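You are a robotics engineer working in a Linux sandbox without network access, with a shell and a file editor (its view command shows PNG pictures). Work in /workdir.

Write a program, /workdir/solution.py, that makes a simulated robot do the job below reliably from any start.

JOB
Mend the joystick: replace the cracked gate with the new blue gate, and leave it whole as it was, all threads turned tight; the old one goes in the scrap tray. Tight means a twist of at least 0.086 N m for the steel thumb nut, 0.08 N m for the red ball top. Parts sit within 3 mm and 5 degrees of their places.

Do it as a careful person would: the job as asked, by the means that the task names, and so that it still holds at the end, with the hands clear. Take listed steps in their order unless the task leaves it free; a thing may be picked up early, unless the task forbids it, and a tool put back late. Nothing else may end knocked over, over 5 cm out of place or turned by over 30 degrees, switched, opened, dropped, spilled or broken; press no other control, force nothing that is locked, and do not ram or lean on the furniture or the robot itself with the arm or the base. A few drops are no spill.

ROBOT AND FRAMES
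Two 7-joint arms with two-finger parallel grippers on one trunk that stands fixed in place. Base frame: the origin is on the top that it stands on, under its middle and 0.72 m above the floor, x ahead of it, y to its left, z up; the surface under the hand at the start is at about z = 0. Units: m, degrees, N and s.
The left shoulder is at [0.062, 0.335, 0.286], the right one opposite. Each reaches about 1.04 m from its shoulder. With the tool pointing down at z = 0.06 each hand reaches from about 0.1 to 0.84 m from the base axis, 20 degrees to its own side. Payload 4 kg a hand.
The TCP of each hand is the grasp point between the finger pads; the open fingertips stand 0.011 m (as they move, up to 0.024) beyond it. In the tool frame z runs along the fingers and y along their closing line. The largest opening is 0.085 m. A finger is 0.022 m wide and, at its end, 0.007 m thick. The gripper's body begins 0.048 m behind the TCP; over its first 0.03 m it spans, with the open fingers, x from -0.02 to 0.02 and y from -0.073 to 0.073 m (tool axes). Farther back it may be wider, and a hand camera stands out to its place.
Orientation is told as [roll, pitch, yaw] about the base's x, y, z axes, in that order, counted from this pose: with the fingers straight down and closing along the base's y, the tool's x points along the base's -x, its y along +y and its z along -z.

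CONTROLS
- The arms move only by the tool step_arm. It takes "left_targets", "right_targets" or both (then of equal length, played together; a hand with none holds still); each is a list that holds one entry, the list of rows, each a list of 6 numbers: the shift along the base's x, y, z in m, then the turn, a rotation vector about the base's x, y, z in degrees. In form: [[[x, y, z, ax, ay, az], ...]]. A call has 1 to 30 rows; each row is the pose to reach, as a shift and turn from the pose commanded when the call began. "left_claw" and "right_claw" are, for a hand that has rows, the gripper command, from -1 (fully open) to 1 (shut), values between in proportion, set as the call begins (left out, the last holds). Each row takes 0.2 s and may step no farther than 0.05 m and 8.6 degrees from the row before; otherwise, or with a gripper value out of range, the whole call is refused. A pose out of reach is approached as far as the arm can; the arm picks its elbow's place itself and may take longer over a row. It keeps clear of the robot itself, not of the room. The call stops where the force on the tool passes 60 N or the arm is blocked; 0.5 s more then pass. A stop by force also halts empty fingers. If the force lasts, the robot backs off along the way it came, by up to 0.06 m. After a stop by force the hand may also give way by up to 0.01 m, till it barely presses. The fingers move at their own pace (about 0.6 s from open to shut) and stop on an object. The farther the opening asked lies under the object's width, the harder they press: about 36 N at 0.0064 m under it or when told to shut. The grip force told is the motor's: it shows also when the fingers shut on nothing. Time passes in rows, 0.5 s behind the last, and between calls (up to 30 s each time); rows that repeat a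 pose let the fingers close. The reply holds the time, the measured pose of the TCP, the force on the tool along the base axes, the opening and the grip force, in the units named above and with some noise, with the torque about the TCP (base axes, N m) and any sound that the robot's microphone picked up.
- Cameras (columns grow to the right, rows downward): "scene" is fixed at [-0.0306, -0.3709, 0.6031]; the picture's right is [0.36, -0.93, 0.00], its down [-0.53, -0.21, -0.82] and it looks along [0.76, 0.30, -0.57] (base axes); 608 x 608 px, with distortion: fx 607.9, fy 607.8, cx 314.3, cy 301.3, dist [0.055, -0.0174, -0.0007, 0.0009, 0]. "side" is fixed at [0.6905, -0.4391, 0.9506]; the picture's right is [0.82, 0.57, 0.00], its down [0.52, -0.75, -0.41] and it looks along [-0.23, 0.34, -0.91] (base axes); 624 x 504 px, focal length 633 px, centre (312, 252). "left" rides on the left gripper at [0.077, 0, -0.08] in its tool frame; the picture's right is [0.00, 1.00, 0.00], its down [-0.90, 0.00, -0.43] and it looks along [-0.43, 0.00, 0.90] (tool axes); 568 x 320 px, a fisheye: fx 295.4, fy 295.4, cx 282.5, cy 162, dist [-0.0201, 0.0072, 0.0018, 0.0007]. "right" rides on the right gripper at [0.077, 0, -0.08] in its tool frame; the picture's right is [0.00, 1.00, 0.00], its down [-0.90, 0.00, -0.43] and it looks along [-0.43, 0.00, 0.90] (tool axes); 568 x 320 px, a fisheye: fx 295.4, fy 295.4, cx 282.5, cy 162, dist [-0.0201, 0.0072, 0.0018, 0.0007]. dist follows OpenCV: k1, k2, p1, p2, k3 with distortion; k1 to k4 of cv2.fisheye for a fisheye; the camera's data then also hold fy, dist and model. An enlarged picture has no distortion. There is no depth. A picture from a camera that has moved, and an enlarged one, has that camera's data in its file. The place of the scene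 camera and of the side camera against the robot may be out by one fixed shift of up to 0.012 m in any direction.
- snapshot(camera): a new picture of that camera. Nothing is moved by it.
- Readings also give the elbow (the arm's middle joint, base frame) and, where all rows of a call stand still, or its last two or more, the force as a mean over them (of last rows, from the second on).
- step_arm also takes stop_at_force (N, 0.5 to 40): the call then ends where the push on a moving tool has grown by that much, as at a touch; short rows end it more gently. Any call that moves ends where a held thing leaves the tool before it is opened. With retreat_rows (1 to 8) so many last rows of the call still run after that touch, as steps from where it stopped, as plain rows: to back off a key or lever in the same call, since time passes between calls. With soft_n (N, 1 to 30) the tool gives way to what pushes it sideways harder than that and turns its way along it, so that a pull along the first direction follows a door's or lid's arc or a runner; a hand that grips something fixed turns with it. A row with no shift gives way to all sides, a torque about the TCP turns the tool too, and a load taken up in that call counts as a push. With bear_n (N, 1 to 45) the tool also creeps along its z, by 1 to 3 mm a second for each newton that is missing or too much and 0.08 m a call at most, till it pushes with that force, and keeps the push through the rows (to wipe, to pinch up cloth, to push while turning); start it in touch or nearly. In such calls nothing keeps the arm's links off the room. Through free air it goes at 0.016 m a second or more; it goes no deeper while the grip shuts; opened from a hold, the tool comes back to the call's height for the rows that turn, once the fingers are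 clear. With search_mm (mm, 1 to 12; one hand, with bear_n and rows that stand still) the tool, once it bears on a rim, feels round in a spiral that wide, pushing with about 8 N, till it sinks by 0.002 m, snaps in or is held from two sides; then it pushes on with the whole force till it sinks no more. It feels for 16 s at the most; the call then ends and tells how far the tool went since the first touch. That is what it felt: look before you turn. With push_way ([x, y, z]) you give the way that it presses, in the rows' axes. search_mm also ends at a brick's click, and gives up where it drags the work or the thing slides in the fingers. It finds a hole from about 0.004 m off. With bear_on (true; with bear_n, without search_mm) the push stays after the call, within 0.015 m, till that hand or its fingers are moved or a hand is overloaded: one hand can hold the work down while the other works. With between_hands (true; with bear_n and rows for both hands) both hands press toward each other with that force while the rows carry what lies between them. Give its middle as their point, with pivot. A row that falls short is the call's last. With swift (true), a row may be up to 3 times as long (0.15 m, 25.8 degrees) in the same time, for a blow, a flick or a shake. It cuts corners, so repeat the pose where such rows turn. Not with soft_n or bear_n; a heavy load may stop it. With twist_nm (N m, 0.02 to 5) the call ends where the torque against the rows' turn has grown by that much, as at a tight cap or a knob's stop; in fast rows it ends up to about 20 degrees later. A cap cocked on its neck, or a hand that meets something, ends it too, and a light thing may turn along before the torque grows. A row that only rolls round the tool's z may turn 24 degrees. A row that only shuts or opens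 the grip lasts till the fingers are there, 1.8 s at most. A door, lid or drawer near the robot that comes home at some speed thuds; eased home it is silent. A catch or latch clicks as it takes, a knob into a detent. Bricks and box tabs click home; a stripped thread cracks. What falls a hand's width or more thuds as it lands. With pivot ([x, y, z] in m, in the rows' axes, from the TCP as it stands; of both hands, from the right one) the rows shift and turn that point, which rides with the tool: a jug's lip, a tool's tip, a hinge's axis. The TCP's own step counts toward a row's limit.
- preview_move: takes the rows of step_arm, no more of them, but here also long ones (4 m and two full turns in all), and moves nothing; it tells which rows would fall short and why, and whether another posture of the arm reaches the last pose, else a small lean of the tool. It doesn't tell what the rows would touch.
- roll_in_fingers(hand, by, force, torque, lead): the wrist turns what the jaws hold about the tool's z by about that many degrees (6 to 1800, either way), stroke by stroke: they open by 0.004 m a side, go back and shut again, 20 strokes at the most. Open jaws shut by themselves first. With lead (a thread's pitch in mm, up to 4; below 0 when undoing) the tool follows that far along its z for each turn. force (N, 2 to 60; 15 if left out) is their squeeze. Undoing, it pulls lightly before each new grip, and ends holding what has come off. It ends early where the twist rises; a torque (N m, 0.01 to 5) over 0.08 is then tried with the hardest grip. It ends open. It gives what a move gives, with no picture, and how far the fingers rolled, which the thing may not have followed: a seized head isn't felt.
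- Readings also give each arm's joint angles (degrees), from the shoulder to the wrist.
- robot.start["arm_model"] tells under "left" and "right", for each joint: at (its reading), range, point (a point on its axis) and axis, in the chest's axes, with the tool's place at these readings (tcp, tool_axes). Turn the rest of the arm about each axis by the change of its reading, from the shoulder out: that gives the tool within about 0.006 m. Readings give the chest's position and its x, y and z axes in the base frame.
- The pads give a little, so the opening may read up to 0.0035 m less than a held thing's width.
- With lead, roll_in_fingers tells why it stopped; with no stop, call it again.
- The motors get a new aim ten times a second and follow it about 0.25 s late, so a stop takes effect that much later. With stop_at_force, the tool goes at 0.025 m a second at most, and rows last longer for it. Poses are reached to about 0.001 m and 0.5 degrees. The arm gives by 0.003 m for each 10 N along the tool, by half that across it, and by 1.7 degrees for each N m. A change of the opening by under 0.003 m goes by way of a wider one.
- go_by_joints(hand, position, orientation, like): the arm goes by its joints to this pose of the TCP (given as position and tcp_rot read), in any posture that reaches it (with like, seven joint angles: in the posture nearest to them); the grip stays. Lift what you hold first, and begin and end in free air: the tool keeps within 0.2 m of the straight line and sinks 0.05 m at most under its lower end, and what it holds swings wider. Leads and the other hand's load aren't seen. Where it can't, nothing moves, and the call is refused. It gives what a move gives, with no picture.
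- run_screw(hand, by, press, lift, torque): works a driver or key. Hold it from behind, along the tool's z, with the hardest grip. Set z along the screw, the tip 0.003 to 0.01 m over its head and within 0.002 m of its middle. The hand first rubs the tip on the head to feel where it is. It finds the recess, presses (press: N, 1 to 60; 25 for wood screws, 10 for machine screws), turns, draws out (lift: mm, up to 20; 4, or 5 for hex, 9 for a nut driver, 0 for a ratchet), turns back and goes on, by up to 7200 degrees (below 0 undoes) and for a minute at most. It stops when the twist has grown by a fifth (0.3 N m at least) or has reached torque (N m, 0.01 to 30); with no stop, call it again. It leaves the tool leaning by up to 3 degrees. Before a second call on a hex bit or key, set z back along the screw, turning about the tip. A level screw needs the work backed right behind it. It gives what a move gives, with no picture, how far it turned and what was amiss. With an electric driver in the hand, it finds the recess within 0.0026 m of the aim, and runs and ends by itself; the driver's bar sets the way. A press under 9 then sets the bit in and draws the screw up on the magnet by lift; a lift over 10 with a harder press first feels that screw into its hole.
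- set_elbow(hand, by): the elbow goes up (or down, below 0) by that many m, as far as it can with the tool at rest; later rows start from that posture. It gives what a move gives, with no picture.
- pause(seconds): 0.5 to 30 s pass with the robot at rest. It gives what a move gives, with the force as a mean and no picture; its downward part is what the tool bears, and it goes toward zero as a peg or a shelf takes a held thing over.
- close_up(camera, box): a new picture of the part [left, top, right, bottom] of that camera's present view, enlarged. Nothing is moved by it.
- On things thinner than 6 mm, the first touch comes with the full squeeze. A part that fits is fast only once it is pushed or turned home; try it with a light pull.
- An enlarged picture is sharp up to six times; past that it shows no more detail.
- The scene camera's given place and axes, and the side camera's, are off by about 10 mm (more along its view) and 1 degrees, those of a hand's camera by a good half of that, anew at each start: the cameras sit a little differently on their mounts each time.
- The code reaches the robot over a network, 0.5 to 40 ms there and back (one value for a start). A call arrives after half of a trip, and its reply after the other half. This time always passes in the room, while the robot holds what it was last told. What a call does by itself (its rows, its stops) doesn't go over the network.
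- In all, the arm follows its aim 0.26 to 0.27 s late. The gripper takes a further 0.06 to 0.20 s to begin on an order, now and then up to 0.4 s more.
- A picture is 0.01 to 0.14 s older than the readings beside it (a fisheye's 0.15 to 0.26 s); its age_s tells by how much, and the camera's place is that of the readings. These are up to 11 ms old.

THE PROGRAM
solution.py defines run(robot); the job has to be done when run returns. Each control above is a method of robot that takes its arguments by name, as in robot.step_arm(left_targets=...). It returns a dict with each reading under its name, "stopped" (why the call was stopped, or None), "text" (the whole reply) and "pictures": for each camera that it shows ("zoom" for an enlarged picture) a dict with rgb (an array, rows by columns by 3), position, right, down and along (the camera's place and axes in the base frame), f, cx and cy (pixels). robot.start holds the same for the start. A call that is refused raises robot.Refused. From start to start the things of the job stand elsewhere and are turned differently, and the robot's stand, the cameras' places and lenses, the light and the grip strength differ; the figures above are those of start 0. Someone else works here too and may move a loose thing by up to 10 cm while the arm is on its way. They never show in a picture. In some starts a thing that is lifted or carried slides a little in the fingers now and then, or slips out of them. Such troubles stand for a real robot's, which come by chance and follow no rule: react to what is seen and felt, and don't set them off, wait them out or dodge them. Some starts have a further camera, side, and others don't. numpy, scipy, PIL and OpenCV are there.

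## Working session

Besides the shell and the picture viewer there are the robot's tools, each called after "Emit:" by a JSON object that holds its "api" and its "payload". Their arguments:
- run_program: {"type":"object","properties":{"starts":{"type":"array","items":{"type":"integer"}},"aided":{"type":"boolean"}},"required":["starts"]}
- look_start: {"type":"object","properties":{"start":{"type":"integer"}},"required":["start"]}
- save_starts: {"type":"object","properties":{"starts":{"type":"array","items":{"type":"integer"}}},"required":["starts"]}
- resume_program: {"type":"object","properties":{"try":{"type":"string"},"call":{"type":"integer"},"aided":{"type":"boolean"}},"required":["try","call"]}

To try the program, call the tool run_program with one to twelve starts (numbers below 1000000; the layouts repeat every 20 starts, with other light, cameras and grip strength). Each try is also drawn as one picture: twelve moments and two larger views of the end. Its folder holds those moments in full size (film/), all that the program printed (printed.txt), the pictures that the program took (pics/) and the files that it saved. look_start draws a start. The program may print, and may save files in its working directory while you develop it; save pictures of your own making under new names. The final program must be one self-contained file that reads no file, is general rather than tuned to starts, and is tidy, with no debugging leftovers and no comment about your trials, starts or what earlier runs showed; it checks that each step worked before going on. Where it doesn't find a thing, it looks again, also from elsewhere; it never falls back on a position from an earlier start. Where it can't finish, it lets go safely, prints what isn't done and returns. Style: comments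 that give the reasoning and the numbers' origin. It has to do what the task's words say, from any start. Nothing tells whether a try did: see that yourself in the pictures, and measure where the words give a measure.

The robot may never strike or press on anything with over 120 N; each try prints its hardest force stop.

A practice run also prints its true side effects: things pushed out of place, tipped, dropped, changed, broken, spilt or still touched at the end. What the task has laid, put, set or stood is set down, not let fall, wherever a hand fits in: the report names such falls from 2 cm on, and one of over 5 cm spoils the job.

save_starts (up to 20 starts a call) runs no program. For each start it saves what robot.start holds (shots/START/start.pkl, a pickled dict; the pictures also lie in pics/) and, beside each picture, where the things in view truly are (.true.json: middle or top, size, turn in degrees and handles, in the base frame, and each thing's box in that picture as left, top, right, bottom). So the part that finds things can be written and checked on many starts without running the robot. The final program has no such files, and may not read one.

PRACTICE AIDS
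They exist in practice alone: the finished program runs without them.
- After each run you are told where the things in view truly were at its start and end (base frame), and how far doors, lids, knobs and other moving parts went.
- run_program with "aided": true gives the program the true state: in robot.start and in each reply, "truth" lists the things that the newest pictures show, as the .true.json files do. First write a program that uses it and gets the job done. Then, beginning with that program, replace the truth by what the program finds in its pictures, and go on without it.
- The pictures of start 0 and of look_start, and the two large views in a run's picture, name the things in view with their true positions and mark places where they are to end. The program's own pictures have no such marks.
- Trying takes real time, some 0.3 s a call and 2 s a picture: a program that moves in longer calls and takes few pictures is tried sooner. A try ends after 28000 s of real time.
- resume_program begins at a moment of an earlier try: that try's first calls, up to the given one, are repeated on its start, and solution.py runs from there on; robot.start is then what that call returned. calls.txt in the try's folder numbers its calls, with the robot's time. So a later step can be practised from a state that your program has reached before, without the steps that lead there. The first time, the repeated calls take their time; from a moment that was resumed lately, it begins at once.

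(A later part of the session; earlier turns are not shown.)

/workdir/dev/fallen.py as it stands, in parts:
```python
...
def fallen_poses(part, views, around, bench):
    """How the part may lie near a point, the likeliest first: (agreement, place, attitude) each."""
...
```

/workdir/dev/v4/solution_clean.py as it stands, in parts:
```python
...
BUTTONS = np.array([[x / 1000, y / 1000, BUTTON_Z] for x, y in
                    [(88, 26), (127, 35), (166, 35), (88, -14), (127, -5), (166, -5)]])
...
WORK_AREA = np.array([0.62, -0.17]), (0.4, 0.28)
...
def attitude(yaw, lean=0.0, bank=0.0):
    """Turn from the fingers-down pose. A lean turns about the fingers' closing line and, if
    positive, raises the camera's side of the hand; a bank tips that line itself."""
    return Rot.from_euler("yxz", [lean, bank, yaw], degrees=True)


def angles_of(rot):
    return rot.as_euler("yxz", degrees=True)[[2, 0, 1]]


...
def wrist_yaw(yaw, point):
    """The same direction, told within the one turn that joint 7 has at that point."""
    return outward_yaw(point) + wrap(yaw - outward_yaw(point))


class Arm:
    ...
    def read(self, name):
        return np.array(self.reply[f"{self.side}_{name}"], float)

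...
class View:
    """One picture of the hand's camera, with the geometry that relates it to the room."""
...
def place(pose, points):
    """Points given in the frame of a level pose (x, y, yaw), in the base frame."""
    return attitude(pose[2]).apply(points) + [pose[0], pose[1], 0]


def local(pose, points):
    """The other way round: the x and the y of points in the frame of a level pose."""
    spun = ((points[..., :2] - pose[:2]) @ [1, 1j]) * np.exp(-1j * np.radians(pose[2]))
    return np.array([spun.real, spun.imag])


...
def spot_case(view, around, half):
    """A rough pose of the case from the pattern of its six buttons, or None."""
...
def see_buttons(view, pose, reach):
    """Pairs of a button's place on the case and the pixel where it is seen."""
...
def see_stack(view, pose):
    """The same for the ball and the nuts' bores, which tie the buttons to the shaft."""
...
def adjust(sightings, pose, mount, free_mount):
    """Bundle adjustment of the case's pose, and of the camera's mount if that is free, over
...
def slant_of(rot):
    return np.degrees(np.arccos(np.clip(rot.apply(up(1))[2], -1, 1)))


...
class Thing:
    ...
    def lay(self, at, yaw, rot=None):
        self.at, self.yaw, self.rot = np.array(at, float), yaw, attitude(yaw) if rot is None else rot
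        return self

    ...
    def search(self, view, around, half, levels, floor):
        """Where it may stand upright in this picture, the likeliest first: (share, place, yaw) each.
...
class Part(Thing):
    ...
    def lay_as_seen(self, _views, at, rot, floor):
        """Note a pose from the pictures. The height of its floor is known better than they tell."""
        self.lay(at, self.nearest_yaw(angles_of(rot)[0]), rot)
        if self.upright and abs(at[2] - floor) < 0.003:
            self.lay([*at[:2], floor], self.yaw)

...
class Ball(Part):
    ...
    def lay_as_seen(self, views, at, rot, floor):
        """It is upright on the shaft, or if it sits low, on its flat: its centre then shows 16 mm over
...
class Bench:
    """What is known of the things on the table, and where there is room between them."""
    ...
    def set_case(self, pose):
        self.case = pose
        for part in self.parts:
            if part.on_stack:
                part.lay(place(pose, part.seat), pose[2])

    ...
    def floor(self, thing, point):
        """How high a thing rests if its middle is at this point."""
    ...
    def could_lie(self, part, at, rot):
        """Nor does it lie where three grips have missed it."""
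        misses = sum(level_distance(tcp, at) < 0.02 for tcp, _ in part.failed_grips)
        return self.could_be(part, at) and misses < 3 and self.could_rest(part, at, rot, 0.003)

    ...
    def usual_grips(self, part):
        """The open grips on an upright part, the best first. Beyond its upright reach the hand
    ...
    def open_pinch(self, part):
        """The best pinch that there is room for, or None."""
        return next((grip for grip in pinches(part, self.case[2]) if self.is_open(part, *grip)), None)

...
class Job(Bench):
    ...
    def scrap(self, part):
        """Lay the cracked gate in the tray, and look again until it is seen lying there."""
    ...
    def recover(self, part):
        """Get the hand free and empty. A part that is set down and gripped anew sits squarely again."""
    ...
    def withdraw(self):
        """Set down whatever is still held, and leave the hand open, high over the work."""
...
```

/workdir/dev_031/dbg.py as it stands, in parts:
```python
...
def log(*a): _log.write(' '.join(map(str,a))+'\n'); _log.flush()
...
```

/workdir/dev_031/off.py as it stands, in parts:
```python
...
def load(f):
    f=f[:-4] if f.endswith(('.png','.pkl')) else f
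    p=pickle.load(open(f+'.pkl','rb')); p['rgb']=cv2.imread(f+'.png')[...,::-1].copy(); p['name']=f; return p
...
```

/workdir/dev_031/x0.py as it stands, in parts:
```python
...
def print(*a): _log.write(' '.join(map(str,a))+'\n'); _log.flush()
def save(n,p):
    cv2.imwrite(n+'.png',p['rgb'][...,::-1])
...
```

```bash
cd /workdir; python3 -c "
from PIL import Image
import glob
fs=[f for f in sorted(glob.glob('runs/031_start413/pics/*.png')) if 240<=int(f.split('/')[-1][:3])<=335]
print(fs)
W,H=400,280
im=Image.new('RGB',(W*4,H*((len(fs)+3)//4)))
for i,f in enumerate(fs):
    a=Image.open(f); a.thumbnail((W,H)); im.paste(a,(i%4*W,i//4*H))
im.save('dev/m413.png')
"; sed -n 215,256p runs/031_start413/calls.txt
```

```text
['runs/031_start413/pics/240_zoom.png', 'runs/031_start413/pics/252_right.png', 'runs/031_start413/pics/258_zoom.png', 'runs/031_start413/pics/270_zoom.png', 'runs/031_start413/pics/273_right.png', 'runs/031_start413/pics/279_zoom.png', 'runs/031_start413/pics/288_right.png', 'runs/031_start413/pics/291_zoom.png', 'runs/031_start413/pics/294_zoom.png', 'runs/031_start413/pics/297_zoom.png', 'runs/031_start413/pics/300_zoom.png', 'runs/031_start413/pics/310_right.png', 'runs/031_start413/pics/313_zoom.png', 'runs/031_start413/pics/316_zoom.png', 'runs/031_start413/pics/319_zoom.png', 'runs/031_start413/pics/322_zoom.png', 'runs/031_start413/pics/332_right.png', 'runs/031_start413/pics/335_zoom.png']
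215 484.0 s step_arm
216 485.4 s step_arm
217 486.5 s pause
218 486.5 s close_up
219 490.0 s step_arm
220 496.5 s step_arm
221 503.3 s step_arm
222 504.2 s step_arm
223 506.0 s step_arm
224 507.2 s step_arm
225 508.5 s step_arm
226 509.7 s step_arm
227 511.4 s step_arm
228 512.4 s pause
229 512.4 s close_up
230 514.5 s step_arm
231 515.5 s pause
232 515.5 s snapshot
233 516.3 s step_arm
234 520.3 s step_arm
235 521.4 s step_arm
236 522.9 s step_arm
237 523.9 s pause
238 524.0 s close_up
239 527.4 s step_arm
240 530.7 s step_arm
241 531.6 s step_arm
242 533.0 s step_arm
243 533.7 s step_arm
244 536.5 s step_arm
245 537.5 s pause
246 537.5 s snapshot
247 539.1 s step_arm
248 540.1 s pause
249 540.2 s close_up
250 542.3 s step_arm
251 543.3 s pause
252 543.3 s close_up
253 548.7 s step_arm
254 549.7 s pause
255 549.7 s close_up
256 553.3 s step_arm
```

View /workdir/dev/m413.png

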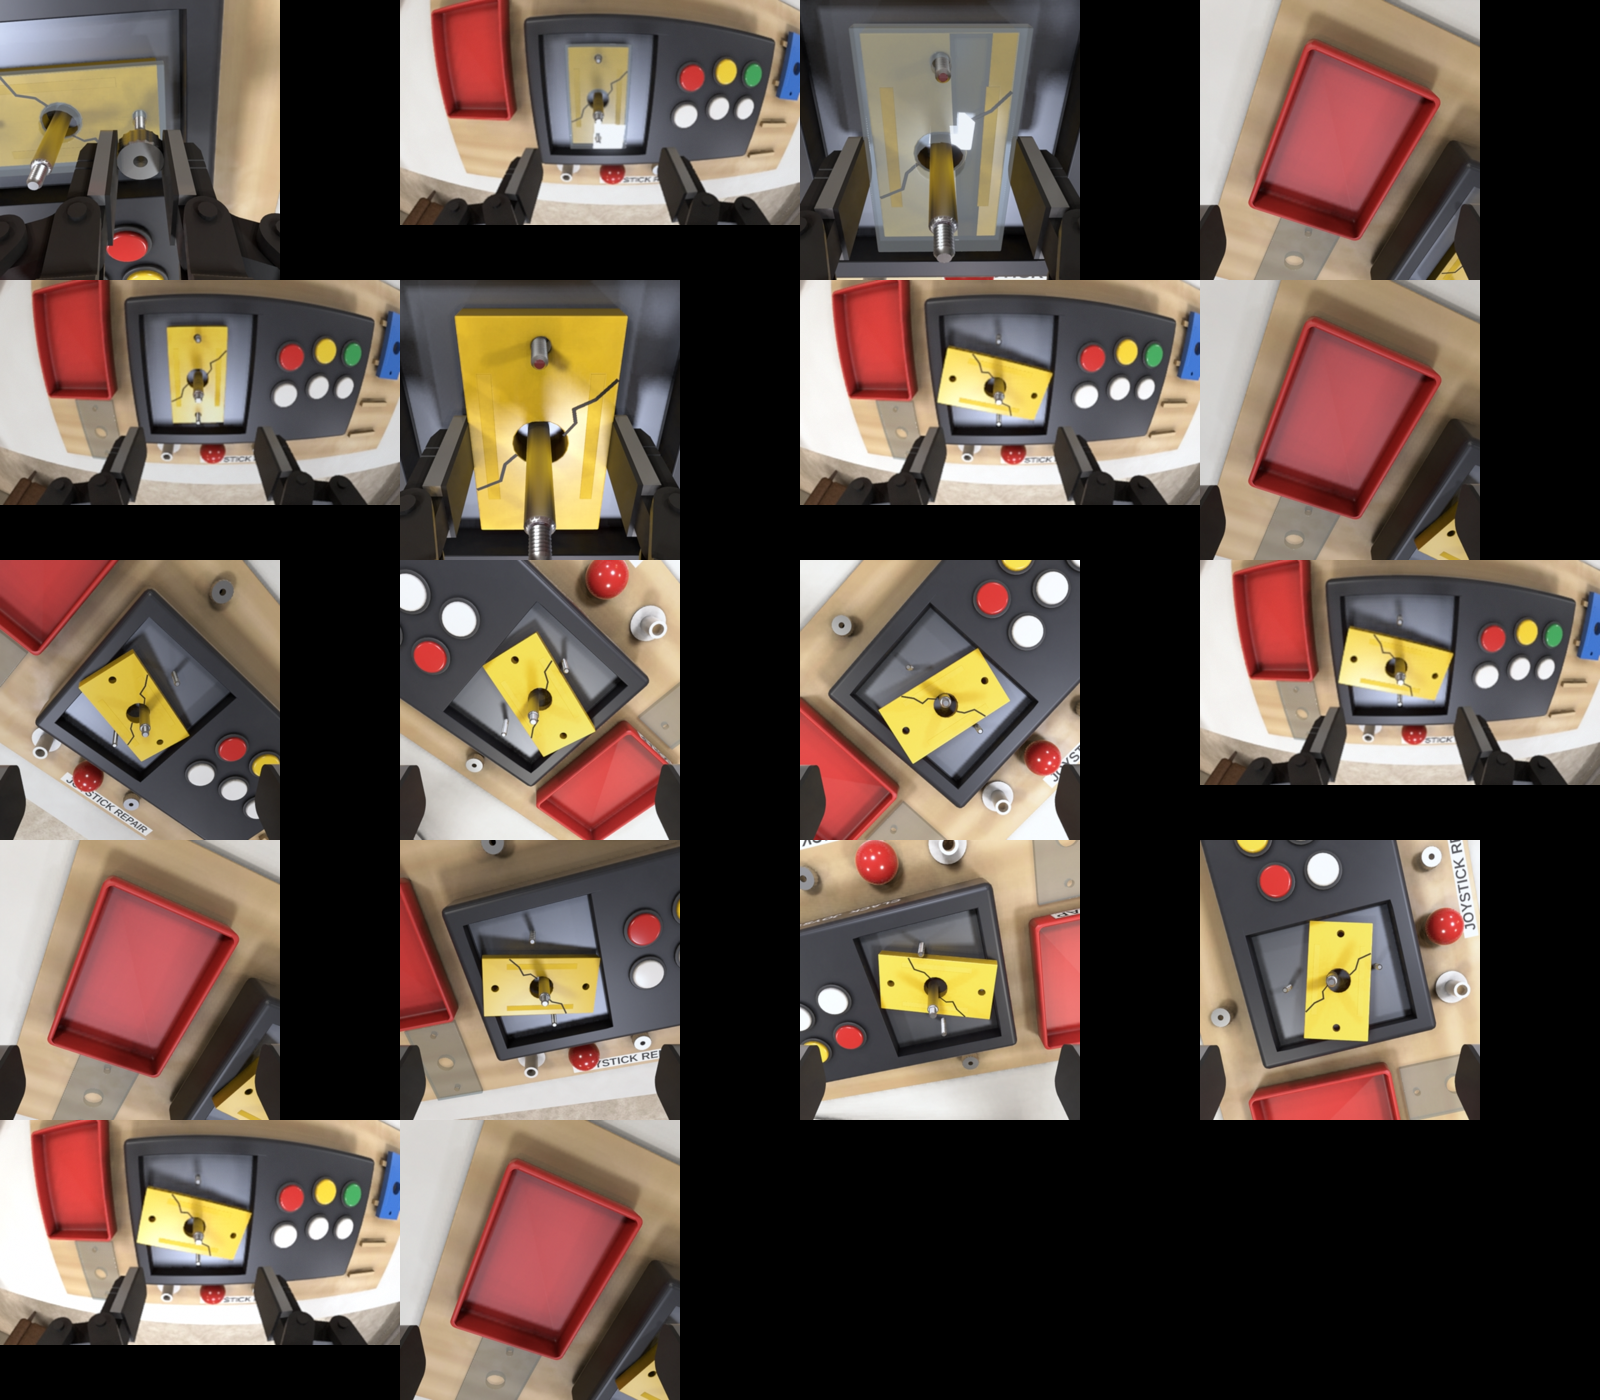

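```bash
cd /workdir; cat dev/off.py dev/t9.py dev/t29.py dev/t30.py dev/e9.py dev/e8.py dev/e10.py dev/mk.sh dev/dbg.py dev/ed.py; sed -n 425,436p dev/job.py
```

```text
import pickle,glob,sys,time
for _f in ('head','arm','see','things','fallen','bench','job'): exec(open(f'/workdir/dev/{_f}.py').read())
def load(f):
    f=f[:-4] if f.endswith(('.png','.pkl')) else f
    p=pickle.load(open(f+'.pkl','rb')); p['rgb']=cv2.imread(f+'.png')[...,::-1].copy(); p['name']=f; return p
def TT(p,n): return [t for t in p['truth'] if t['name']==n]
np.set_printoptions(suppress=True,linewidth=200)
def log(*a): pass
exec(open('dev/off.py').read())
sys.path.insert(0,'.'); from truth import truth
class R: start=pickle.load(open('shots/0/start.pkl','rb'))
def layout(s):
    T=truth(s); j=Job(R); k=T['joystick case']; j.set_case(np.array([*place([*k['centre'][:2],k['yaw']],[-0.068,0,0])[:2],k['yaw']]))
    g=T['blue gate']; j.new_gate.lay([*g['centre'][:2],0.015],g['yaw']); j.board.lay(place([*g['centre'][:2],g['yaw']],[-0.215,-0.06,0]),g['yaw'])
    t=T['scrap tray']; j.tray.lay([*t['centre'][:2],0.007],t['yaw']); return j
if __name__=='__main__':
  for s in range(20):
    j=layout(s); t0=time.time(); g=j.usual_grips(j.new_gate)
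    out=f'{s:2d} blue {[w[2] for w in g]} far {not can_come_down_on(j.new_gate.at,[0]):d} vp {len(j.viewpoints(j.new_gate.at))} {len(j.viewpoints(j.tray.at))}'
    def sd(spot,yaw): j.held.lay(spot,yaw); j.held.astray=False; j.held=None
    j.set_down=sd
    for p in (j.ball,j.sleeve,*j.nuts,j.cover,j.new_gate):
        p.on_stack=False; p.astray=True; j.held=p; j.arm.load=p.width; j.grasp=np.array([0,0,-p.hold-tip_length(p.width),0,0])
        try:
            j.put_aside(p); b=local(j.board.pose,p.at)*1000; g=j.usual_grips(p)
            out+=f' | {j.room(p,p.at[None],p.yaw)[0]*1000:3.0f} {b[0]:4.0f} {b[1]:4.0f} {p.yaw-j.board.yaw:3.0f} c{local(j.case,p.at)[0]*1000:4.0f} g{len(g)} v{len(j.viewpoints(p.at))}'
        except Unfinished as e: out+=' | none'
    print(out,'%.1fs'%(time.time()-t0))
# the finder on the real falls of run 027: t29.py low|high|both part nparts [indices]
import sys; exec(open('dev/off.py').read())
def cases():
    out=[]
    for d in sorted(glob.glob('runs/027_*')):
        prev=None
        for f in sorted(glob.glob(d+'/fall*.pk')):
            c=pickle.load(open(f,'rb')); n=c['n']
            pics=[glob.glob(d+'/p%03d_*.png'%k)[0] for k in range(n-5,n+1)]
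            fresh=all('close_views' in p for p in pics) and (prev is None or n-prev>=6); prev=n
            c.update(run=d,low=pics[:3] if fresh else None,high=pics[3:])
            key=(d,tuple(np.round(np.array(c['t']['centre'])/0.012)),c['t']['tilt']//4)
            if c['t']['centre'][2]>0.012 and key not in [o['key'] for o in out]: c['key']=key; out.append(c)
    return out
def rebuild(c,pics):
    P=[load(f) for f in pics]; j=Bench(); j.case=P[0]['case']
    for t in [j.board,j.tray,*j.parts]:
        at,yaw,q,on,astray=P[0]['bench'][t.name]; t.lay(at,yaw,Rot.from_quat(q)); t.on_stack=on; t.astray=astray
    return j,[p for p in j.parts if p.name==c['name']][0],[View(p,p['mount']) for p in P]
C=cases()
if __name__=='__main__':
  sel=list(map(int,sys.argv[4].split(','))) if len(sys.argv)>4 else range(len(C))
  for i in list(sel)[int(sys.argv[2])::int(sys.argv[3])]:
    c=C[i]
    for kind in sys.argv[1].split(','):
        if not c[kind]: continue
        j,part,views=rebuild(c,c[kind]); t0=time.time(); res=fallen_poses(part,views,c['point'],j); R=Rot.from_quat(c['r'])
        R=R if slant_of(R)<90 else R*attitude(0,180)
        mid=lambda at,r: at+r.apply(part.middle)
        ok=[r for r in res if j.could_lie(part,*r[1:])]
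        f=lambda s,m,r: f" {s:.2f} e{np.linalg.norm(mid(m,r)-c['t']['centre'])*1000:.1f} a{part.turn_between(r,R):.0f} t{slant_of(r):.0f} "
        print(i,c['run'][-3:],kind,'t%d z%d d%d'%(slant_of(R),c['m'][2]*1000,level_distance(c['m'],c['point'])*1000),'lie%d'%j.could_lie(part,*part.levelled(c['m'],R)),'%.0fs'%(time.time()-t0),'|'.join(f(*r) for r in ok[:2]),' TOP',f(*res[0]) if res else '',flush=True)
# what would be done with the true poses of run 027
__name__='x'; exec(open('dev/t29.py').read())
class FA: load=0.006
for i,c in enumerate(C):
    R=Rot.from_quat(c['r']); R=R if slant_of(R)<90 else R*attitude(0,180)
    if slant_of(R)<23.5: continue
    j,part,views=rebuild(c,c['high'][:1]); j.__class__=Job; j.arm=FA(); j.carry_gap=CARRY_GAP
    at,r=part.levelled(c['m'],R); part.lay_as_seen(views,at,r,j.floor(part,at)); part.on_stack=False; t0=time.time(); p=j.open_pinch(part); out=''
    if p and p[3]<0.02:
        rot=attitude(*p[1]); middle=rot.inv().apply(part.at+part.rot.apply(part.middle)-p[0])*[1,0,1]; roll=90*round((rot.inv()*part.rot).apply(up(1))[1])
        j.grasp=np.array([*(middle-turn_in_hand(p[2],0,roll).apply(part.middle)),p[2],0,roll]); j.held=part; out='nospot'
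        for spot,yaw in j.free_spots(part):
            tcp,a=j.hand_pose(spot,yaw)
            if j.grip_fits(part,tcp,a,0.006,0.002):
                path=j.route(np.array([*p[0],wrist_yaw(p[1][0],p[0]),*p[1][1:]]),np.array([*tcp,wrist_yaw(a[0],tcp),*a[1:]]))
                out=f"spot {np.round(local(j.case,spot)*1000)} {np.round(a)} tcpz {tcp[2]:.3f} slant {slant_of(attitude(*a)*turn_in_hand(*j.grasp[3:])):.0f} top {path[:,2].max():.3f} reach {np.mean([within_reach(q[:3],q[3:]) for q in path]):.2f} n{len(path)}"; break
    print(i,c['run'][-3:],'t%d z%d'%(slant_of(R),c['m'][2]*1000),np.round(local(j.case,c['m'])*1000),p and (np.round(local(j.case,p[0])*1000).tolist(),round(p[0][2]*1000),np.round(p[1]).tolist(),round(p[2]),float(p[3])),out,'%.1fs'%(time.time()-t0),flush=True)



# ---- experiment: plates slip beside the shaft so that they lean on it; no truth is used
_carry=Job.carry; _left={'gate cover':2,'cracked gate':1,'blue gate':1}
def carry(job,tcp,angles):
    p=job.held; rng=np.random.default_rng(int(abs(job.arm.position[0])*1e9))
    if _left.get(p.name) and abs(job.grasp[5])<1 and abs(job.grasp[3])<10 and level_distance(job.held_at if p.name!='blue gate' and _left[p.name]>(p is job.cover) else tcp,job.case)<0.03:
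        _left[p.name]-=1
        _carry(job,*job.hand_pose(place(job.case,[rng.choice([-1,1])*rng.uniform(0.016,0.022),rng.uniform(-0.012,0.012),0.07]),job.case[2]+rng.uniform(-10,10)))
        log('INJECT',p.name,np.round(local(job.case,job.held_at)*1000)); job.release(); job.arm.wait(); job.arm.wait()
        raise Unfinished('it slipped (injected)')
    _carry(job,tcp,angles)
Job.carry=carry


# ---- experiment: the cover slips over the shaft; pictures are collected, the truth helps to pick it up
def true_pose(job,part,views,name):
    t=[t for t in job.robot.snapshot(camera='right')['truth'] if t['name']==name][0]
    fields=[edge_field(1.5*cv2.GaussianBlur(v.rgb,(0,0),0.8)) for v in views]; fields=[np.dstack([f.real,f.imag]).astype(np.float32) for f in fields]
    fits=[]
    for a in np.radians(np.arange(0,360,20 if t['tilt']>20 else 90)):
        r=Rot.from_rotvec([t['tilt']*np.cos(a),t['tilt']*np.sin(a),0],degrees=True); x=r.apply([1,0,0])
        r=attitude(t['yaw']-np.degrees(np.arctan2(x[1],x[0])))*r
        if t['tilt']>90: r=r*attitude(0,180)
        fits.append(refine_pose(part,views,fields,np.array(t['centre']),r))
    _,s,m,r=max(fits,key=lambda f:f[0]-200*np.linalg.norm(f[2]-t['centre']))
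    log('TRUEPOSE',t['centre'],t['yaw'],t['tilt'],'fit %.2f'%s,np.round(m*1000,1),'t%.0f'%slant_of(r),'case',np.round(local(job.case,m)*1000))
    _pickle.dump(dict(n=_n[0],t=t,m=m,r=r.as_quat(),point=part.at.copy(),name=part.name),open('fall%03d.pk'%_n[0],'wb'))
    return part.levelled(m,r)
def run(robot):
    left = Arm(robot, "left")
    for stop in ([*left.aim[:2], 0.4], [0.36, 0.3, 0.42]):
        with suppress(Unfinished): left.move(stop)
    job=Job(robot); job.calibrate(); job.take_stock(); arm=job.arm
    rng=np.random.default_rng(int(abs(job.mount[0])*1e9)); part=job.cover
    for _,step,p in job.steps()[:4]: job.persist(step,p)
    def locate_fallen(p):
        t=[t for t in robot.snapshot(camera='right')['truth'] if t['name']=='clear gate cover']
        pt=np.array([*p.at[:2],0.04])
        if job.fresh: list(job.close_views(pt,3))
        views=list(job.close_views(pt,3,0.06,30)); at,rot=true_pose(job,p,views,'clear gate cover'); job.fresh=0
        p.lay_as_seen(views,at,rot,job.floor(p,at))
    job.locate_fallen=locate_fallen; job.fresh=0
    def drop(p):
        job.find(p); job.take(p)
        off=rng.uniform(0.002,0.022)*np.exp(1j*rng.uniform(0,6.28))
        job.carry(*job.hand_pose(place(job.case,[off.real,off.imag,0.07]),job.case[2]+rng.uniform(-90,10)))
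        log('INJECT',np.round(local(job.case,job.held_at)*1000)); job.release(); arm.wait(); arm.wait(); job.fresh=1; job.rise()
    def tries(step):
        for k in range(3):
            try:
                if k: job.recover(part)
                return step(part)
            except Unfinished as e: log('!! TROUBLE',e); print(e)
        raise Unfinished('gave up')
    try:
        tries(job.remove); job.find(part)
        good=[s for s in (attitude(a).apply([0.02,0,0]) for a in rng.permutation(12)*30) if job.board.distance(part.at+s)<-0.02 and job.has_room_at(part,part.at+s)]
        for s in good[:1]+[-s for s in good[:1]]:
            job.ways_out=lambda p:[s]; a=part.at.copy(); job.drag(part); part.astray=False; job.locate(part); print('drag',np.round(s*1000),np.round((part.at-a)*1000),round(part.yaw))
        job.__dict__.pop('ways_out',0)
        for i in range(4): tries(drop)
        tries(job.find); print('OK')
    except Unfinished as e: print('FAILED',e)
    job.withdraw()



# ---- experiment: flipped wrists, and the way home from them
def run(robot):
    left = Arm(robot, "left")
    for stop in ([*left.aim[:2], 0.4], [0.36, 0.3, 0.42]):
        with suppress(Unfinished): left.move(stop)
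    job=Job(robot); arm=job.arm; arm.go_home(); A=np.array; J=lambda: np.round(arm.read('joint angles')).tolist()
    g=arm.go_by_joints; deny=[0]
    def logged(*a):
        j=J()
        if deny[0]: deny[0]=0; raise robot.Refused('test')
        try: g(*a); print('   ok',j,'->',J())
        except robot.Refused as e: print('   refused',j); raise
    arm.go_by_joints=logged
    W=[((0.56,-0.04,0.2),(-89,0,18)),((0.56,-0.04,0.2),(-260,0,18)),((0.58,-0.225,0.2),(-62,0,18))]
    for d,then in [(0,W),(1,W),(1,W[:1]),(1,[((0.55,-0.35,0.2),(-89,0,18)),((0.55,-0.35,0.2),(-30,0,18))]),(1,[((0.45,-0.3,0.2),(-230,0,0)),((0.45,-0.3,0.2),(-60,0,0))])]:
        try:
            arm.move(A([0.597,-0.222,0.2]),(-62,0,48))
            arm.reply=robot.go_by_joints(hand='right',position=[0.597,-0.222,0.2],orientation=[48,0,-62],like=[0,30,20,115,55,-36,55]); arm.adopt_measured(); print(J())
            for p,a in then:
                with suppress(OutOfReach): arm.move(A(p),a)
            with suppress(OutOfReach): arm.move(HOME)
            print(J()); deny[0]=d
            arm.go_home()
        except Exception as e: print('FAILED',repr(e))
# mk.sh [clean | extra.py]
cd /workdir
if [ "$1" = clean ]; then cat dev/head.py dev/arm.py dev/see.py dev/things.py dev/fallen.py dev/bench.py dev/job.py | grep -v '#DEV$' > solution.py
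else cat dev/head.py dev/dbg.py dev/arm.py dev/see.py dev/things.py dev/fallen.py dev/bench.py dev/job.py $1 > solution.py; fi
python3 -c "import ast;ast.parse(open('solution.py').read())"
import pickle as _pickle, time as _time
_log=open('log.txt','w'); _n=[0]
def log(*a): _log.write(' '.join(map(str,a))+'\n'); _log.flush()
def _extra(r):
    return ' | '.join(l for l in r['text'].split('\n') if not l.startswith(('t:','left_','right_','chest','right joints allow','left joints allow'))).replace('(right hand): the force on the tool changed by as much as was asked','FORCE').replace("; the commanded pose now lies on the row's line, as far along as the tool got",'')
_truth={}
def trace(a,rows,width,options):
    r=a.reply; h=a.side
    o={k:v for k,v in options.items() if 'claw' not in k} if isinstance(options,dict) else options
    m='' if rows is None else f"{len(rows)}x{np.round(rows[-1,:3]*1000,1).tolist()}{'/%.0f'%np.linalg.norm(rows[-1,3:]) if rows[-1,3:].any() else ''}"
    log(f"""  t={r['t']:.1f} {m} {'' if width is None else 'w%.1f'%(width*1000)} {o or ''} -> {np.round(a.position*1000,1).tolist()} {r[h+'_tcp_rot']} F={r.get(h+'_mean force',r[h+'_force'])} Tz={r[h+'_ft_torque'][2]} o={r[h+'_opening']*1000:.1f} g={r[h+'_finger_force']} j7={a.read("joint angles")[6]} j{np.round(a.read("joint angles")[[2,4,5]]).astype(int).tolist()}""",_extra(r))
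    seen={}
    for t in r.get('truth',[]):
        if 'centre' not in t or 'shirt' in t['name']: continue
        k=t['name']; seen[k]=seen.get(k,0)+1; k+=str(seen[k]); v=(t['centre'],t.get('yaw'),t.get('tilt'))
        if _truth.get(k)!=v: log('        true',k,*v); _truth[k]=v
def keep(job,reply,box):
    import inspect as _i
    _n[0]+=1; n='p%03d_%s_%s'%(_n[0],_i.stack()[2].function,job.held.name.split()[0] if job.held else '')
    p=dict(reply['pictures']['right' if box is None else 'zoom']); cv2.imwrite(n+'.png',p.pop('rgb')[...,::-1]); arm=job.arm
    p.update(tcp=arm.position,rot=arm.read('tcp_rot'),truth=reply.get('truth'),opening=arm.opening,mount=job.mount,case=job.case,held=job.held and job.held.name,grasp=job.grasp,bench={t.name:(t.at,t.yaw,t.rot.as_quat(),getattr(t,"on_stack",0),getattr(t,"astray",0)) for t in [job.board,job.tray,*job.parts]})
    _pickle.dump(p,open(n+'.pkl','wb')); log('  pic',n)
def sub(f,a,b):
    f='/workdir/dev/'+f; s=open(f).read(); assert s.count(a)==1,(f,a,s.count(a)); open(f,'w').write(s.replace(a,b))
def between(f,a,b,new):
    f='/workdir/dev/'+f; s=open(f).read(); assert s.count(a)==1,(f,a,s.count(a)); i=s.index(a); j=s.index(b,i); open(f,'w').write(s[:i]+new+s[j:])
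        elif not part.round:
            top, leans = top - up(0.004), (30, 45, -25)
        stances = [(outward_yaw(top) + turn, lean, 0)
                   for lean in leans for turn in (0, 45, -45, 90, -90, 135, -135)]
        for shift, angles in ((shift, angles) for shift in shifts for angles in stances):
            tcp, way = tcp_for_tips(top, angles, 0), np.outer([0, 0.5, 1], shift)
            # Nothing is pressed on where it lies on a button, or would come to.
            gap = part.distance(place(self.case, BUTTONS) - way[:, None]).min()
            if ((top[2] < WELL_Z or gap > BUTTON_RADIUS)
                    and all(self.hand_fits(part, tcp + step, angles, 0) for step in way)):
                log("DRAG", part.name, shift, np.round(angles))  #DEV
                part.astray = True
```

```bash
cd /workdir; cat dev/arm.py
```

```text
# --------------------------------------------------------------------------- the arm

def attitude(yaw, lean=0.0, bank=0.0):
    """Turn from the fingers-down pose. A lean turns about the fingers' closing line and, if
    positive, raises the camera's side of the hand; a bank tips that line itself."""
    return Rot.from_euler("yxz", [lean, bank, yaw], degrees=True)


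def angles_of(rot):
    return rot.as_euler("yxz", degrees=True)[[2, 0, 1]]


def turn_in_hand(tilt, skew, roll):
    """A held part's attitude against the hand's. Its width lies along the closing line, unless it
    is a plate that is held by its faces: that is rolled by 90 degrees about its length."""
    return attitude(0, -tilt) * attitude(90 + skew, roll)


def tool_axes(rot):
    return rot.as_matrix() @ np.diag([-1.0, 1.0, -1.0])


def tip_length(width):
    """How far the fingertips stand beyond the TCP: 11 mm when open, 24 mm when shut.

    In between they swing on links of 57.5 mm that start 37 mm out of line."""
    return 0.011 + np.sqrt(0.0575 ** 2 - (0.037 - (FULL_OPENING - width) / 2) ** 2) - 0.044


@lru_cache
def hand_shape(width):
    """Points all over the hand, counted from the TCP in the fingers-down pose."""
    tips, pads = -tip_length(width), width / 2
    boxes = [((-0.011, pads, tips), (0.011, pads + 0.008, tips + 0.022), 0.008),  # pads
             ((-0.011, pads, tips + 0.022), (0.011, pads + 0.015, tips + 0.03), 0.008),  # their backs
             ((-0.014, pads, tips + 0.03), (0.014, pads + 0.022, tips + 0.04), 0.008),  # knuckles
             ((-0.02, pads, tips + 0.04), (0.02, pads + 0.036, 0.048), 0.008),  # links
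             ((-0.02, 0, 0.048), (0.02, 0.073, 0.078), 0.008),  # body
             ((-0.1, 0, 0.055), (-0.02, 0.025, 0.11), 0.01),  # camera
             ((-0.06, 0, 0.078), (0.06, 0.06, WRIST_BEHIND_TCP), 0.02)]  # wrist
    half = np.array([point for low, high, spacing in boxes for point in itertools.product(
        *(np.linspace(a, b, int(np.ceil((b - a) / spacing)) + 1) for a, b in zip(low, high)))])
    return np.concatenate([half, half * [1, -1, 1]])


def tcp_for_tips(point, angles, width):
    """The TCP's place that puts the fingertips at a point; of leaning ones, their low corner."""
    return point - tool_axes(attitude(*angles)) @ [-0.011 * np.sign(angles[1]), 0, tip_length(width)]


def tcp_for_view(point, angles, height):
    """The TCP's place at a height from which a point is in the middle of the picture."""
    axes = tool_axes(attitude(*angles))
    eye, along = axes @ CAMERA_AT, axes @ CAMERA_ALONG
    return point - eye - along * (point[2] - height - eye[2]) / along[2]


def within_reach(tcp, angles):
    """Fingers that point more than 30 degrees back at the robot would put joint 6 at its end."""
    back = attitude(*angles).apply(up(1))
    to_wrist = tcp + WRIST_BEHIND_TCP * back - SHOULDER
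    span = np.linalg.norm(to_wrist, axis=-1)
    return (WRIST_REACH[0] < span) & (span < WRIST_REACH[1]) & (to_wrist[..., :2] @ back[:2] < span / 2)


def can_come_down_on(tcp, angles):
    return within_reach(tcp, angles) and within_reach(np.array([*tcp[:2], TRAVEL_Z]), angles)


def outward_yaw(point):
    """The yaw that turns the camera away from the shoulder. Joint 7 is then in mid range."""
    return np.degrees(np.arctan2(point[1] - SHOULDER[1], point[0] - SHOULDER[0])) - 180


def wrist_yaw(yaw, point):
    """The same direction, told within the one turn that joint 7 has at that point."""
    return outward_yaw(point) + wrap(yaw - outward_yaw(point))


class Arm:
    """Absolute moves for one arm. Rows count from the commanded pose, so that is tracked here.

    The yaw is kept unwrapped, because joint 7 has ends and the short way round may be barred."""

    def __init__(self, robot, side):
        self.robot, self.side = robot, side
        self.reply = robot.start
        self.yaw, self.tilts = self.read("tcp_rot")[2], np.zeros(2)  # the tilts are lean and bank
        self.load = None  # the width of what the fingers hold
        self.adopt_measured()

    def read(self, name):
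        return np.array(self.reply[f"{self.side}_{name}"], float)

    @property
    def position(self):
        return self.read("position")

    @property
    def rot(self):
        return Rot.from_euler("xyz", self.read("tcp_rot"), degrees=True)

    @property
    def opening(self):
        return float(self.read("opening"))

    def adopt_measured(self):
        self.aim, self.aim_rot, self.landings = self.position, self.rot, 1
        self.yaw += wrap(angles_of(self.rot)[0] - self.yaw)

    def note_landing(self):
        """In free air a move ends about 0.6 mm from its aim, anew each time. So the mean of the
        landings since the last contact tells where the commanded pose really is."""
        self.landings = min(self.landings + 1, 12)
        self.aim = self.aim + (self.position - self.aim) / self.landings

    def check_load(self):
        # The pads give by up to 3.5 mm; fingers that are further shut have lost their load.
        if self.load and self.opening < self.load - 0.004:
            self.load = None
            raise Unfinished("it slipped out of the fingers")

    def play(self, rows, width=None, **options):
        """One step_arm call; True if it ran to its last row."""
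        rows = np.array(rows, float)
        if width is not None:
            options[f"{self.side}_claw"] = float(np.clip(1 - 2 * width / FULL_OPENING, -1, 1))
            self.load = None
        self.reply = self.robot.step_arm(**{f"{self.side}_targets": [rows.tolist()]}, **options)
        trace(self, rows, width, options)  #DEV
        whole = not self.reply["stopped"] and "out of reach" not in self.reply["text"]
        shift, turn = rows[-1, :3], rows[-1, 3:]
        if whole:
            self.aim = self.aim + shift
            self.aim_rot = Rot.from_rotvec(turn, degrees=True) * self.aim_rot
        elif "on the row's line" in self.reply["text"] and not turn.any():
            self.aim = self.aim + unit(shift) * (unit(shift) @ (self.position - self.aim))
            self.landings = 0
        else:
            self.adopt_measured()
        if "bear_n" in options:
            self.aim[2], self.landings = self.position[2], 0
        self.check_load()
        return whole

    def move(self, to, angles=None, width=None, via=(), step=0.04, rest=0, **options):
        """Straight to a place, by way of any poses (place and three angles) given as via. Without
        angles the hand keeps its attitude. With stop_at_force it returns False at a touch; any
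        other move that ends early is a failure."""
        poses, turning = [np.array([*self.aim, self.yaw, *self.tilts])], angles is not None
        offset = attitude(*poses[0][3:]).inv() * self.aim_rot
        for stop in [*via, np.array([*to, *([*angles, 0][:3] if turning else poses[0][3:])])]:
            # 7.5 degrees a row leave room under the limit of 8.6 for righting a small offset.
            change = stop - poses[-1]
            count = max(1, np.linalg.norm(change[:3]) / step, np.abs(change[3:]).sum() / 7.5,
                        np.degrees(offset.magnitude()) * turning / (len(via) + 1))
            poses += list(np.linspace(poses[-1], stop, int(np.ceil(count)) + 1)[1:])
        last = len(poses) - 1
        for indices in np.array_split(np.arange(1, last + 1), np.ceil(last / 26)):
            rows = []
            for i in indices:
                turn = attitude(*poses[i][3:]) * offset ** (1 - i / last) * self.aim_rot.inv()
                rows.append([*(poses[i][:3] - self.aim), *turn.as_rotvec(degrees=True) * turning])
            # Wherever the call may be cut short, the yaw is within half a turn of its middle row's.
            self.yaw, whole = poses[indices[len(indices) // 2]][3], False
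            try:
                whole = self.play(rows + rows[-1:] * rest, width, **options)
            finally:
                if whole:
                    self.yaw, self.tilts = poses[indices[-1]][3], poses[indices[-1]][4:]
                elif turning:
                    self.adopt_measured()
                    self.tilts = angles_of(self.rot)[1:]
            if not whole:
                if "stop_at_force" in options:
                    return False
                if self.reply["stopped"]:
                    raise Unfinished(f"the arm stopped short ({self.reply['stopped']})")
                raise OutOfReach("the arm does not reach there")
        return True

    def feel_to(self, to, force=4, step=0.005):
        """Slowly to a place; False where something is touched on the way. The forces stay under
        the 5 N or so at which the case begins to slide."""
        return self.move(to, step=step, stop_at_force=force)

    def roll(self, degrees, pace=23.0, **options):
        """Turn about the fingers' axis, clockwise from above if positive; returns the angle made."""
        begin, count = self.yaw, max(1, int(np.ceil(abs(degrees) / pace)))
        for steps in np.array_split(np.full(count, degrees / count), np.ceil(count / 30)):
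            axis, yaw, wrist = tool_axes(self.aim_rot)[:, 2], self.yaw, self.read("joint angles")[6]
            self.yaw -= steps.sum()
            whole = False
            try:
                whole = self.play([[0, 0, 0, *(axis * angle)] for angle in steps.cumsum()], **options)
            finally:
                if not whole:
                    # Joint 7 tells roughly how far the hand got, the tool's yaw then exactly.
                    rough = yaw + self.read("joint angles")[6] - wrist
                    self.yaw = rough + wrap(self.read("tcp_rot")[2] - rough)
            if not whole:
                break
        return begin - self.yaw

    def fingers(self, width):
        self.play([np.zeros(6)], width)

    def wait(self):
        self.reply = self.robot.pause(seconds=0.5)
        self.check_load()

    def is_twisted(self):
        """Leaning far can flip the wrist over, or swing the elbow aside. Joint 7 of an upright
        hand is then not where its yaw would put it, and comes to its end too early."""
        expected = self.yaw - outward_yaw(self.position)
        return np.abs(self.tilts).max() < 25 and abs(self.read("joint angles")[6] - expected) > 45

    def go_by_joints(self, to, angles):
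        """Into the elbow-up posture."""
        outward = outward_yaw(to)
        self.reply = self.robot.go_by_joints(
            hand=self.side, position=to.tolist(),
            orientation=attitude(*angles).as_euler("xyz", degrees=True).tolist(),
            like=[outward + 180, 35.0, 0.0, 65.0, 0.0, 100.0 - angles[1], angles[0] - outward])
        trace(self, None, None, "joints")  #DEV
        self.yaw, self.tilts = angles[0], np.array([angles[1], 0])
        self.adopt_measured()

    def go_home(self):
        try:
            self.go_by_joints(HOME, HOME_ANGLES)
        except self.robot.Refused:
            # With the fingers along the forearm, the wrist turns over without swinging them wide.
            stretched = HOME + [0.15, 0.04, 0.17], (outward_yaw(HOME), 70)
            with suppress(OutOfReach):
                self.move(*stretched)
            self.go_by_joints(*stretched)
            self.go_by_joints(HOME, HOME_ANGLES)
```

```bash
cd /workdir; sed -n 1,60p dev/see.py; cat runs/031_start413/pics/294_zoom.json; echo; cat runs/031_start413/pics/007_right.json; nproc
```

```text
# --------------------------------------------------------------------------- pictures

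class View:
    """One picture of the hand's camera, with the geometry that relates it to the room."""

    def __init__(self, picture, mount):
        self.picture = picture
        self.rgb = picture["rgb"].astype(np.float32)
        self.focal = np.array([picture["f"], picture.get("fy", picture["f"])])
        self.middle = np.array([picture["cx"], picture["cy"]])
        self.fisheye = picture["dist"] if picture.get("model") == "fisheye" else None
        u, _, vt = np.linalg.svd(np.column_stack([picture[k] for k in ("right", "down", "along")]))
        self.given_axes = u @ vt
        self.remount(mount)

    def remount(self, mount):
        """Correct the given camera pose by a shift and a turn, both in the camera's own axes."""
        self.eye = self.picture["position"] + self.given_axes @ mount[:3]
        self.axes = self.given_axes @ Rot.from_rotvec(mount[3:]).as_matrix()

    def project(self, points):
        q = (np.asarray(points) - self.eye) @ self.axes
        if self.fisheye is None:
            return q[..., :2] / q[..., 2:] * self.focal + self.middle
        radius = np.hypot(q[..., 0], q[..., 1]) + 1e-12
        angle = np.arctan2(radius, q[..., 2])
        bent = angle * np.polyval([*self.fisheye[::-1], 1], angle ** 2)
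        return q[..., :2] * (bent / radius)[..., None] * self.focal + self.middle

    def sample(self, points):
        """The colours seen at a grid of points; black outside the picture."""
        pixels = self.project(points).astype(np.float32)
        return cv2.remap(self.rgb, pixels[..., 0], pixels[..., 1], cv2.INTER_LINEAR)

    def pixels_per_metre(self, point):
        return self.focal[0] / np.linalg.norm(point - self.eye)

    def ball_outline(self, centre, radius):
        """The circle on a sphere along which the lines of sight graze it."""
        sight = centre - self.eye
        share = radius / np.linalg.norm(sight)
        across = unit(np.cross(self.axes[:, 1], sight))
        ring = np.outer(RING[:, 0], across) + np.outer(RING[:, 1], np.cross(across, unit(sight)))
        return centre - sight * share ** 2 + radius * np.sqrt(1 - share ** 2) * ring


RING = np.array([[np.cos(a), np.sin(a), 0] for a in np.linspace(0, 2 * np.pi, 48, endpoint=False)])


def place(pose, points):
    """Points given in the frame of a level pose (x, y, yaw), in the base frame."""
    return attitude(pose[2]).apply(points) + [pose[0], pose[1], 0]


def local(pose, points):
    """The other way round: the x and the y of points in the frame of a level pose."""
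    spun = ((points[..., :2] - pose[:2]) @ [1, 1j]) * np.exp(-1j * np.radians(pose[2]))
    return np.array([spun.real, spun.imag])


{"position": [0.4712, -0.1057, 0.2965], "right": [0.6993, 0.7148, -0.0006], "down": [0.6462, -0.6319, 0.428], "along": [0.3055, -0.2998, -0.9038], "f": 614.4, "cx": 279.8, "cy": 289.1, "age_s": 0.152}
{"position": [0.5996, -0.1201, 0.4805], "right": [1.0, 0.001, 0.0007], "down": [0.0009, -0.9957, 0.0927], "along": [0.0008, -0.0927, -0.9957], "f": 295.4, "cx": 282.5, "cy": 162.0, "fy": 295.4, "dist": [-0.0201, 0.0072, 0.0018, 0.0007], "model": "fisheye", "age_s": 0.165}2
```

```bash
cd /workdir; cat > dev/t33.py <<'E'
# start 413 again, offline
import json; exec(open('dev/off.py').read())
D='runs/031_start413/pics/'
def pic(n):
    f=glob.glob(D+'%03d_*.json'%n)[0]; p={k:(np.array(v) if isinstance(v,list) else v) for k,v in json.load(open(f)).items()}
    p['rgb']=cv2.imread(f[:-4]+'png')[...,::-1].copy(); return p
mount=np.zeros(6); views=[View(pic(n),mount) for n in (7,11,15,18,22,26,29)]
pose=spot_case(views[0],*WORK_AREA); middle=place(pose,BUTTONS.mean(axis=0))[:2]
rough=[(v,spot_case(v,middle,(0.09,0.09))) for v in views]
S=[(v,see_buttons(v,g,0.005)) for v,g in rough if g is not None]; S=[s for s in S if len(s[1])>=3]
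pose,mount,_=adjust(S,pose,mount,True); S=[(v,see_buttons(v,pose,0.001)+see_stack(v,pose)) for v,_ in S]
pose,mount,miss=adjust(S,pose,mount,True); print(pose,mount.tolist(),miss)
j=Bench(); v=View(pic(288),mount); pose,_,miss=adjust([(v,see_buttons(v,pose,0.004))],pose,mount,False); j.set_case(pose); print(pose,miss)
v=View(pic(33),mount); f=j.board.search(v,pose[:2],(0.45,0.32),[0.0],lambda p:0); j.board.lay(*f[0][1:])
for t in (j.tray,j.new_gate): t.lay(*t.search(v,*WORK_AREA,[0.01],lambda p:j.floor(t,p))[0][1:])
for p,at in ((j.ball,(.592,-.301)),(j.sleeve,(.533,-.305)),(j.nuts[0],(.658,-.299)),(j.nuts[1],(.543,-.075)),(j.cover,(.432,-.294))): p.on_stack=False; p.lay([*at,0.007],j.board.yaw)
g=j.old_gate; g.on_stack=False; out=[]
for ns in ((294,297,300),(316,319,322),(338,341,344)):
    views=[View(pic(n),mount) for n in ns]; res=[r for r in fallen_poses(g,views,place(pose,[0,0,0.1]),j) if j.could_lie(g,*r[1:])]
    a,at,rot=res[0]; m=at+rot.apply(g.middle); print('%.2f'%a,np.round(m*1000,1),np.round(local(pose,m)*1000,1),np.round(angles_of(rot),1),round(slant_of(rot)))
    g.lay_as_seen(views,at,rot,j.floor(g,at)); out.append((g.at,g.yaw,g.rot.as_quat())); p=j.open_pinch(g); print('  usual',j.usual_grips(g),'pinch',p and (np.round(local(pose,p[0])*1000,1),p))
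    if p: g.failed_grips.append((p[0],attitude(*p[1])))
pickle.dump(dict(mount=mount,case=pose,bench={t.name:(t.at,t.yaw,t.rot.as_quat()) for t in [j.board,j.tray,*j.parts]},seen=out),open('dev/s413.pk','wb'))
E
time python3 dev/t33.py
```

```text
[ 0.56553762 -0.1896041   3.7985349 ] [-0.0019140798365085208, -0.00015649130705518797, 0.005825110875517709, -0.010061871710181238, 0.009818839361967938, 0.00146012079780319] 0.2137220417000777
[ 0.56526319 -0.19001605  3.93477729] 0.14166496445454868
0.88 [ 561.2 -194.7   51.1] [-4.4 -4.4] [77.1  5.8  8.5] 10
  usual [] pinch (array([-9.4, -0.9]), (array([ 0.55591428, -0.19156716,  0.07041755]), (np.float64(-12.011899569918906), 15, np.float64(-5.759144382047221)), np.float64(6.411905740452397), 0.054))
0.85 [ 561.3 -194.5   51.3] [-4.3 -4.2] [77.5  3.5  9. ] 10
  usual [] pinch (array([-9.9, -1.5]), (array([ 0.55546807, -0.19214712,  0.06968577]), (np.float64(168.0642088936079), np.float64(-9.037413028889675), np.float64(3.4451351775681176)), np.float64(0.0), 0.054))
0.85 [ 560.9 -194.5   50.4] [-4.7 -4.1] [77.5  4.   7.3] 8
  usual [] pinch (array([-24.1,   3. ]), (array([ 0.5409819 , -0.18872614,  0.07160363]), (np.float64(-11.939929673933367), 15, np.float64(-4.015878530155468)), np.float64(7.634829740231197), 0.054))
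real	1m32.505s
user	1m31.431s
sys	0m0.590s
```

```bash
cd /workdir; python3 - <<'E'
import pickle,numpy as np
s=pickle.load(open('dev/s413.pk','rb'))
B={k:(np.round(v[0],5).tolist(),float(v[1]),np.round(v[2],6).tolist()) for k,v in s['bench'].items()}
open('dev/e11.py','w').write(f'''

# ---- experiment: start 413 from the slip on
def run(robot):
    job=Job(robot); job.mount=np.array({s['mount'].tolist()}); job.set_case(np.array({s['case'].tolist()}))
    B={B}
    for t in [job.board,job.tray,*job.parts]:
        at,yaw,q=B[t.name]; t.lay(at,yaw,Rot.from_quat(q)); t.on_stack=False
    g=job.old_gate; g.astray=True; job.arm.yaw=wrist_yaw(job.arm.yaw,job.arm.position)
    for k in range(3):
        try:
            if k: job.recover(g)
            job.scrap(g); print('OK'); break
        except Unfinished as e: log('!! TROUBLE',e); print(e)
    job.withdraw()
''')
E
sh dev/mk.sh dev/e11.py
```

```text
(no output)
```

Emit:
{"api": "resume_program", "payload": {"try": "031_start413", "call": 245, "aided": true}}

```text
start 413: the program ran to its end; ended at 717 s after 61 calls; force stops 0; side effects: none; picture: runs/032_start413/film.png
truly, at the start (base frame, m): joystick case middle [0.634, -0.185, 0.05], turned 4.0 degrees; blue gate middle [0.855, -0.122, 0.02], turned 2.0 degrees; clear gate cover middle [0.566, -0.19, 0.05], turned 4.0 degrees; white dust sleeve middle [0.566, -0.19, 0.067], turned 4.0 degrees; steel thumb nut middle [0.568, -0.23, 0.059], turned 4.0 degrees; steel thumb nut middle [0.563, -0.15, 0.059], turned 4.0 degrees; red ball top middle [0.566, -0.19, 0.099], turned 4.0 degrees; cracked gate middle [0.566, -0.19, 0.042], turned 4.0 degrees; scrap top [0.416, -0.161, 0.011], turned 2.0 degrees; leaflet middle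 [0.602, 0.148, 0.133], turned -18.0 degrees; scrap tray middle [0.416, -0.161, 0.02], turned 2.0 degrees; orange t-shirt middle [0.181, 0.008, 0.028]; joystick repair board middle [0.643, -0.192, 0.008], turned 2.0 degrees
truly, at the end (base frame, m): joystick case middle [0.633, -0.185, 0.05], turned 4.0 degrees; blue gate middle [0.855, -0.122, 0.02], turned 2.0 degrees; clear gate cover middle [0.432, -0.294, 0.01], turned 2.0 degrees; white dust sleeve middle [0.533, -0.305, 0.021], turned 2.0 degrees; steel thumb nut middle [0.658, -0.299, 0.013], turned 19.0 degrees; steel thumb nut middle [0.543, -0.075, 0.013], turned -162.0 degrees; red ball top middle [0.592, -0.301, 0.023], turned -4.0 degrees; cracked gate middle [0.562, -0.195, 0.049], turned 78.0 degrees; scrap top [0.416, -0.161, 0.011], turned 2.0 degrees; joystick repair board middle [0.642, -0.191, 0.008], turned 2.0 degrees; scrap tray middle [0.416, -0.161, 0.02], turned 2.0 degrees; leaflet middle [0.602, 0.148, 0.133], turned -18.0 degrees
the fingers met something over the cracked gate
the fingers met something over the cracked gate
the fingers met something over the cracked gate
```

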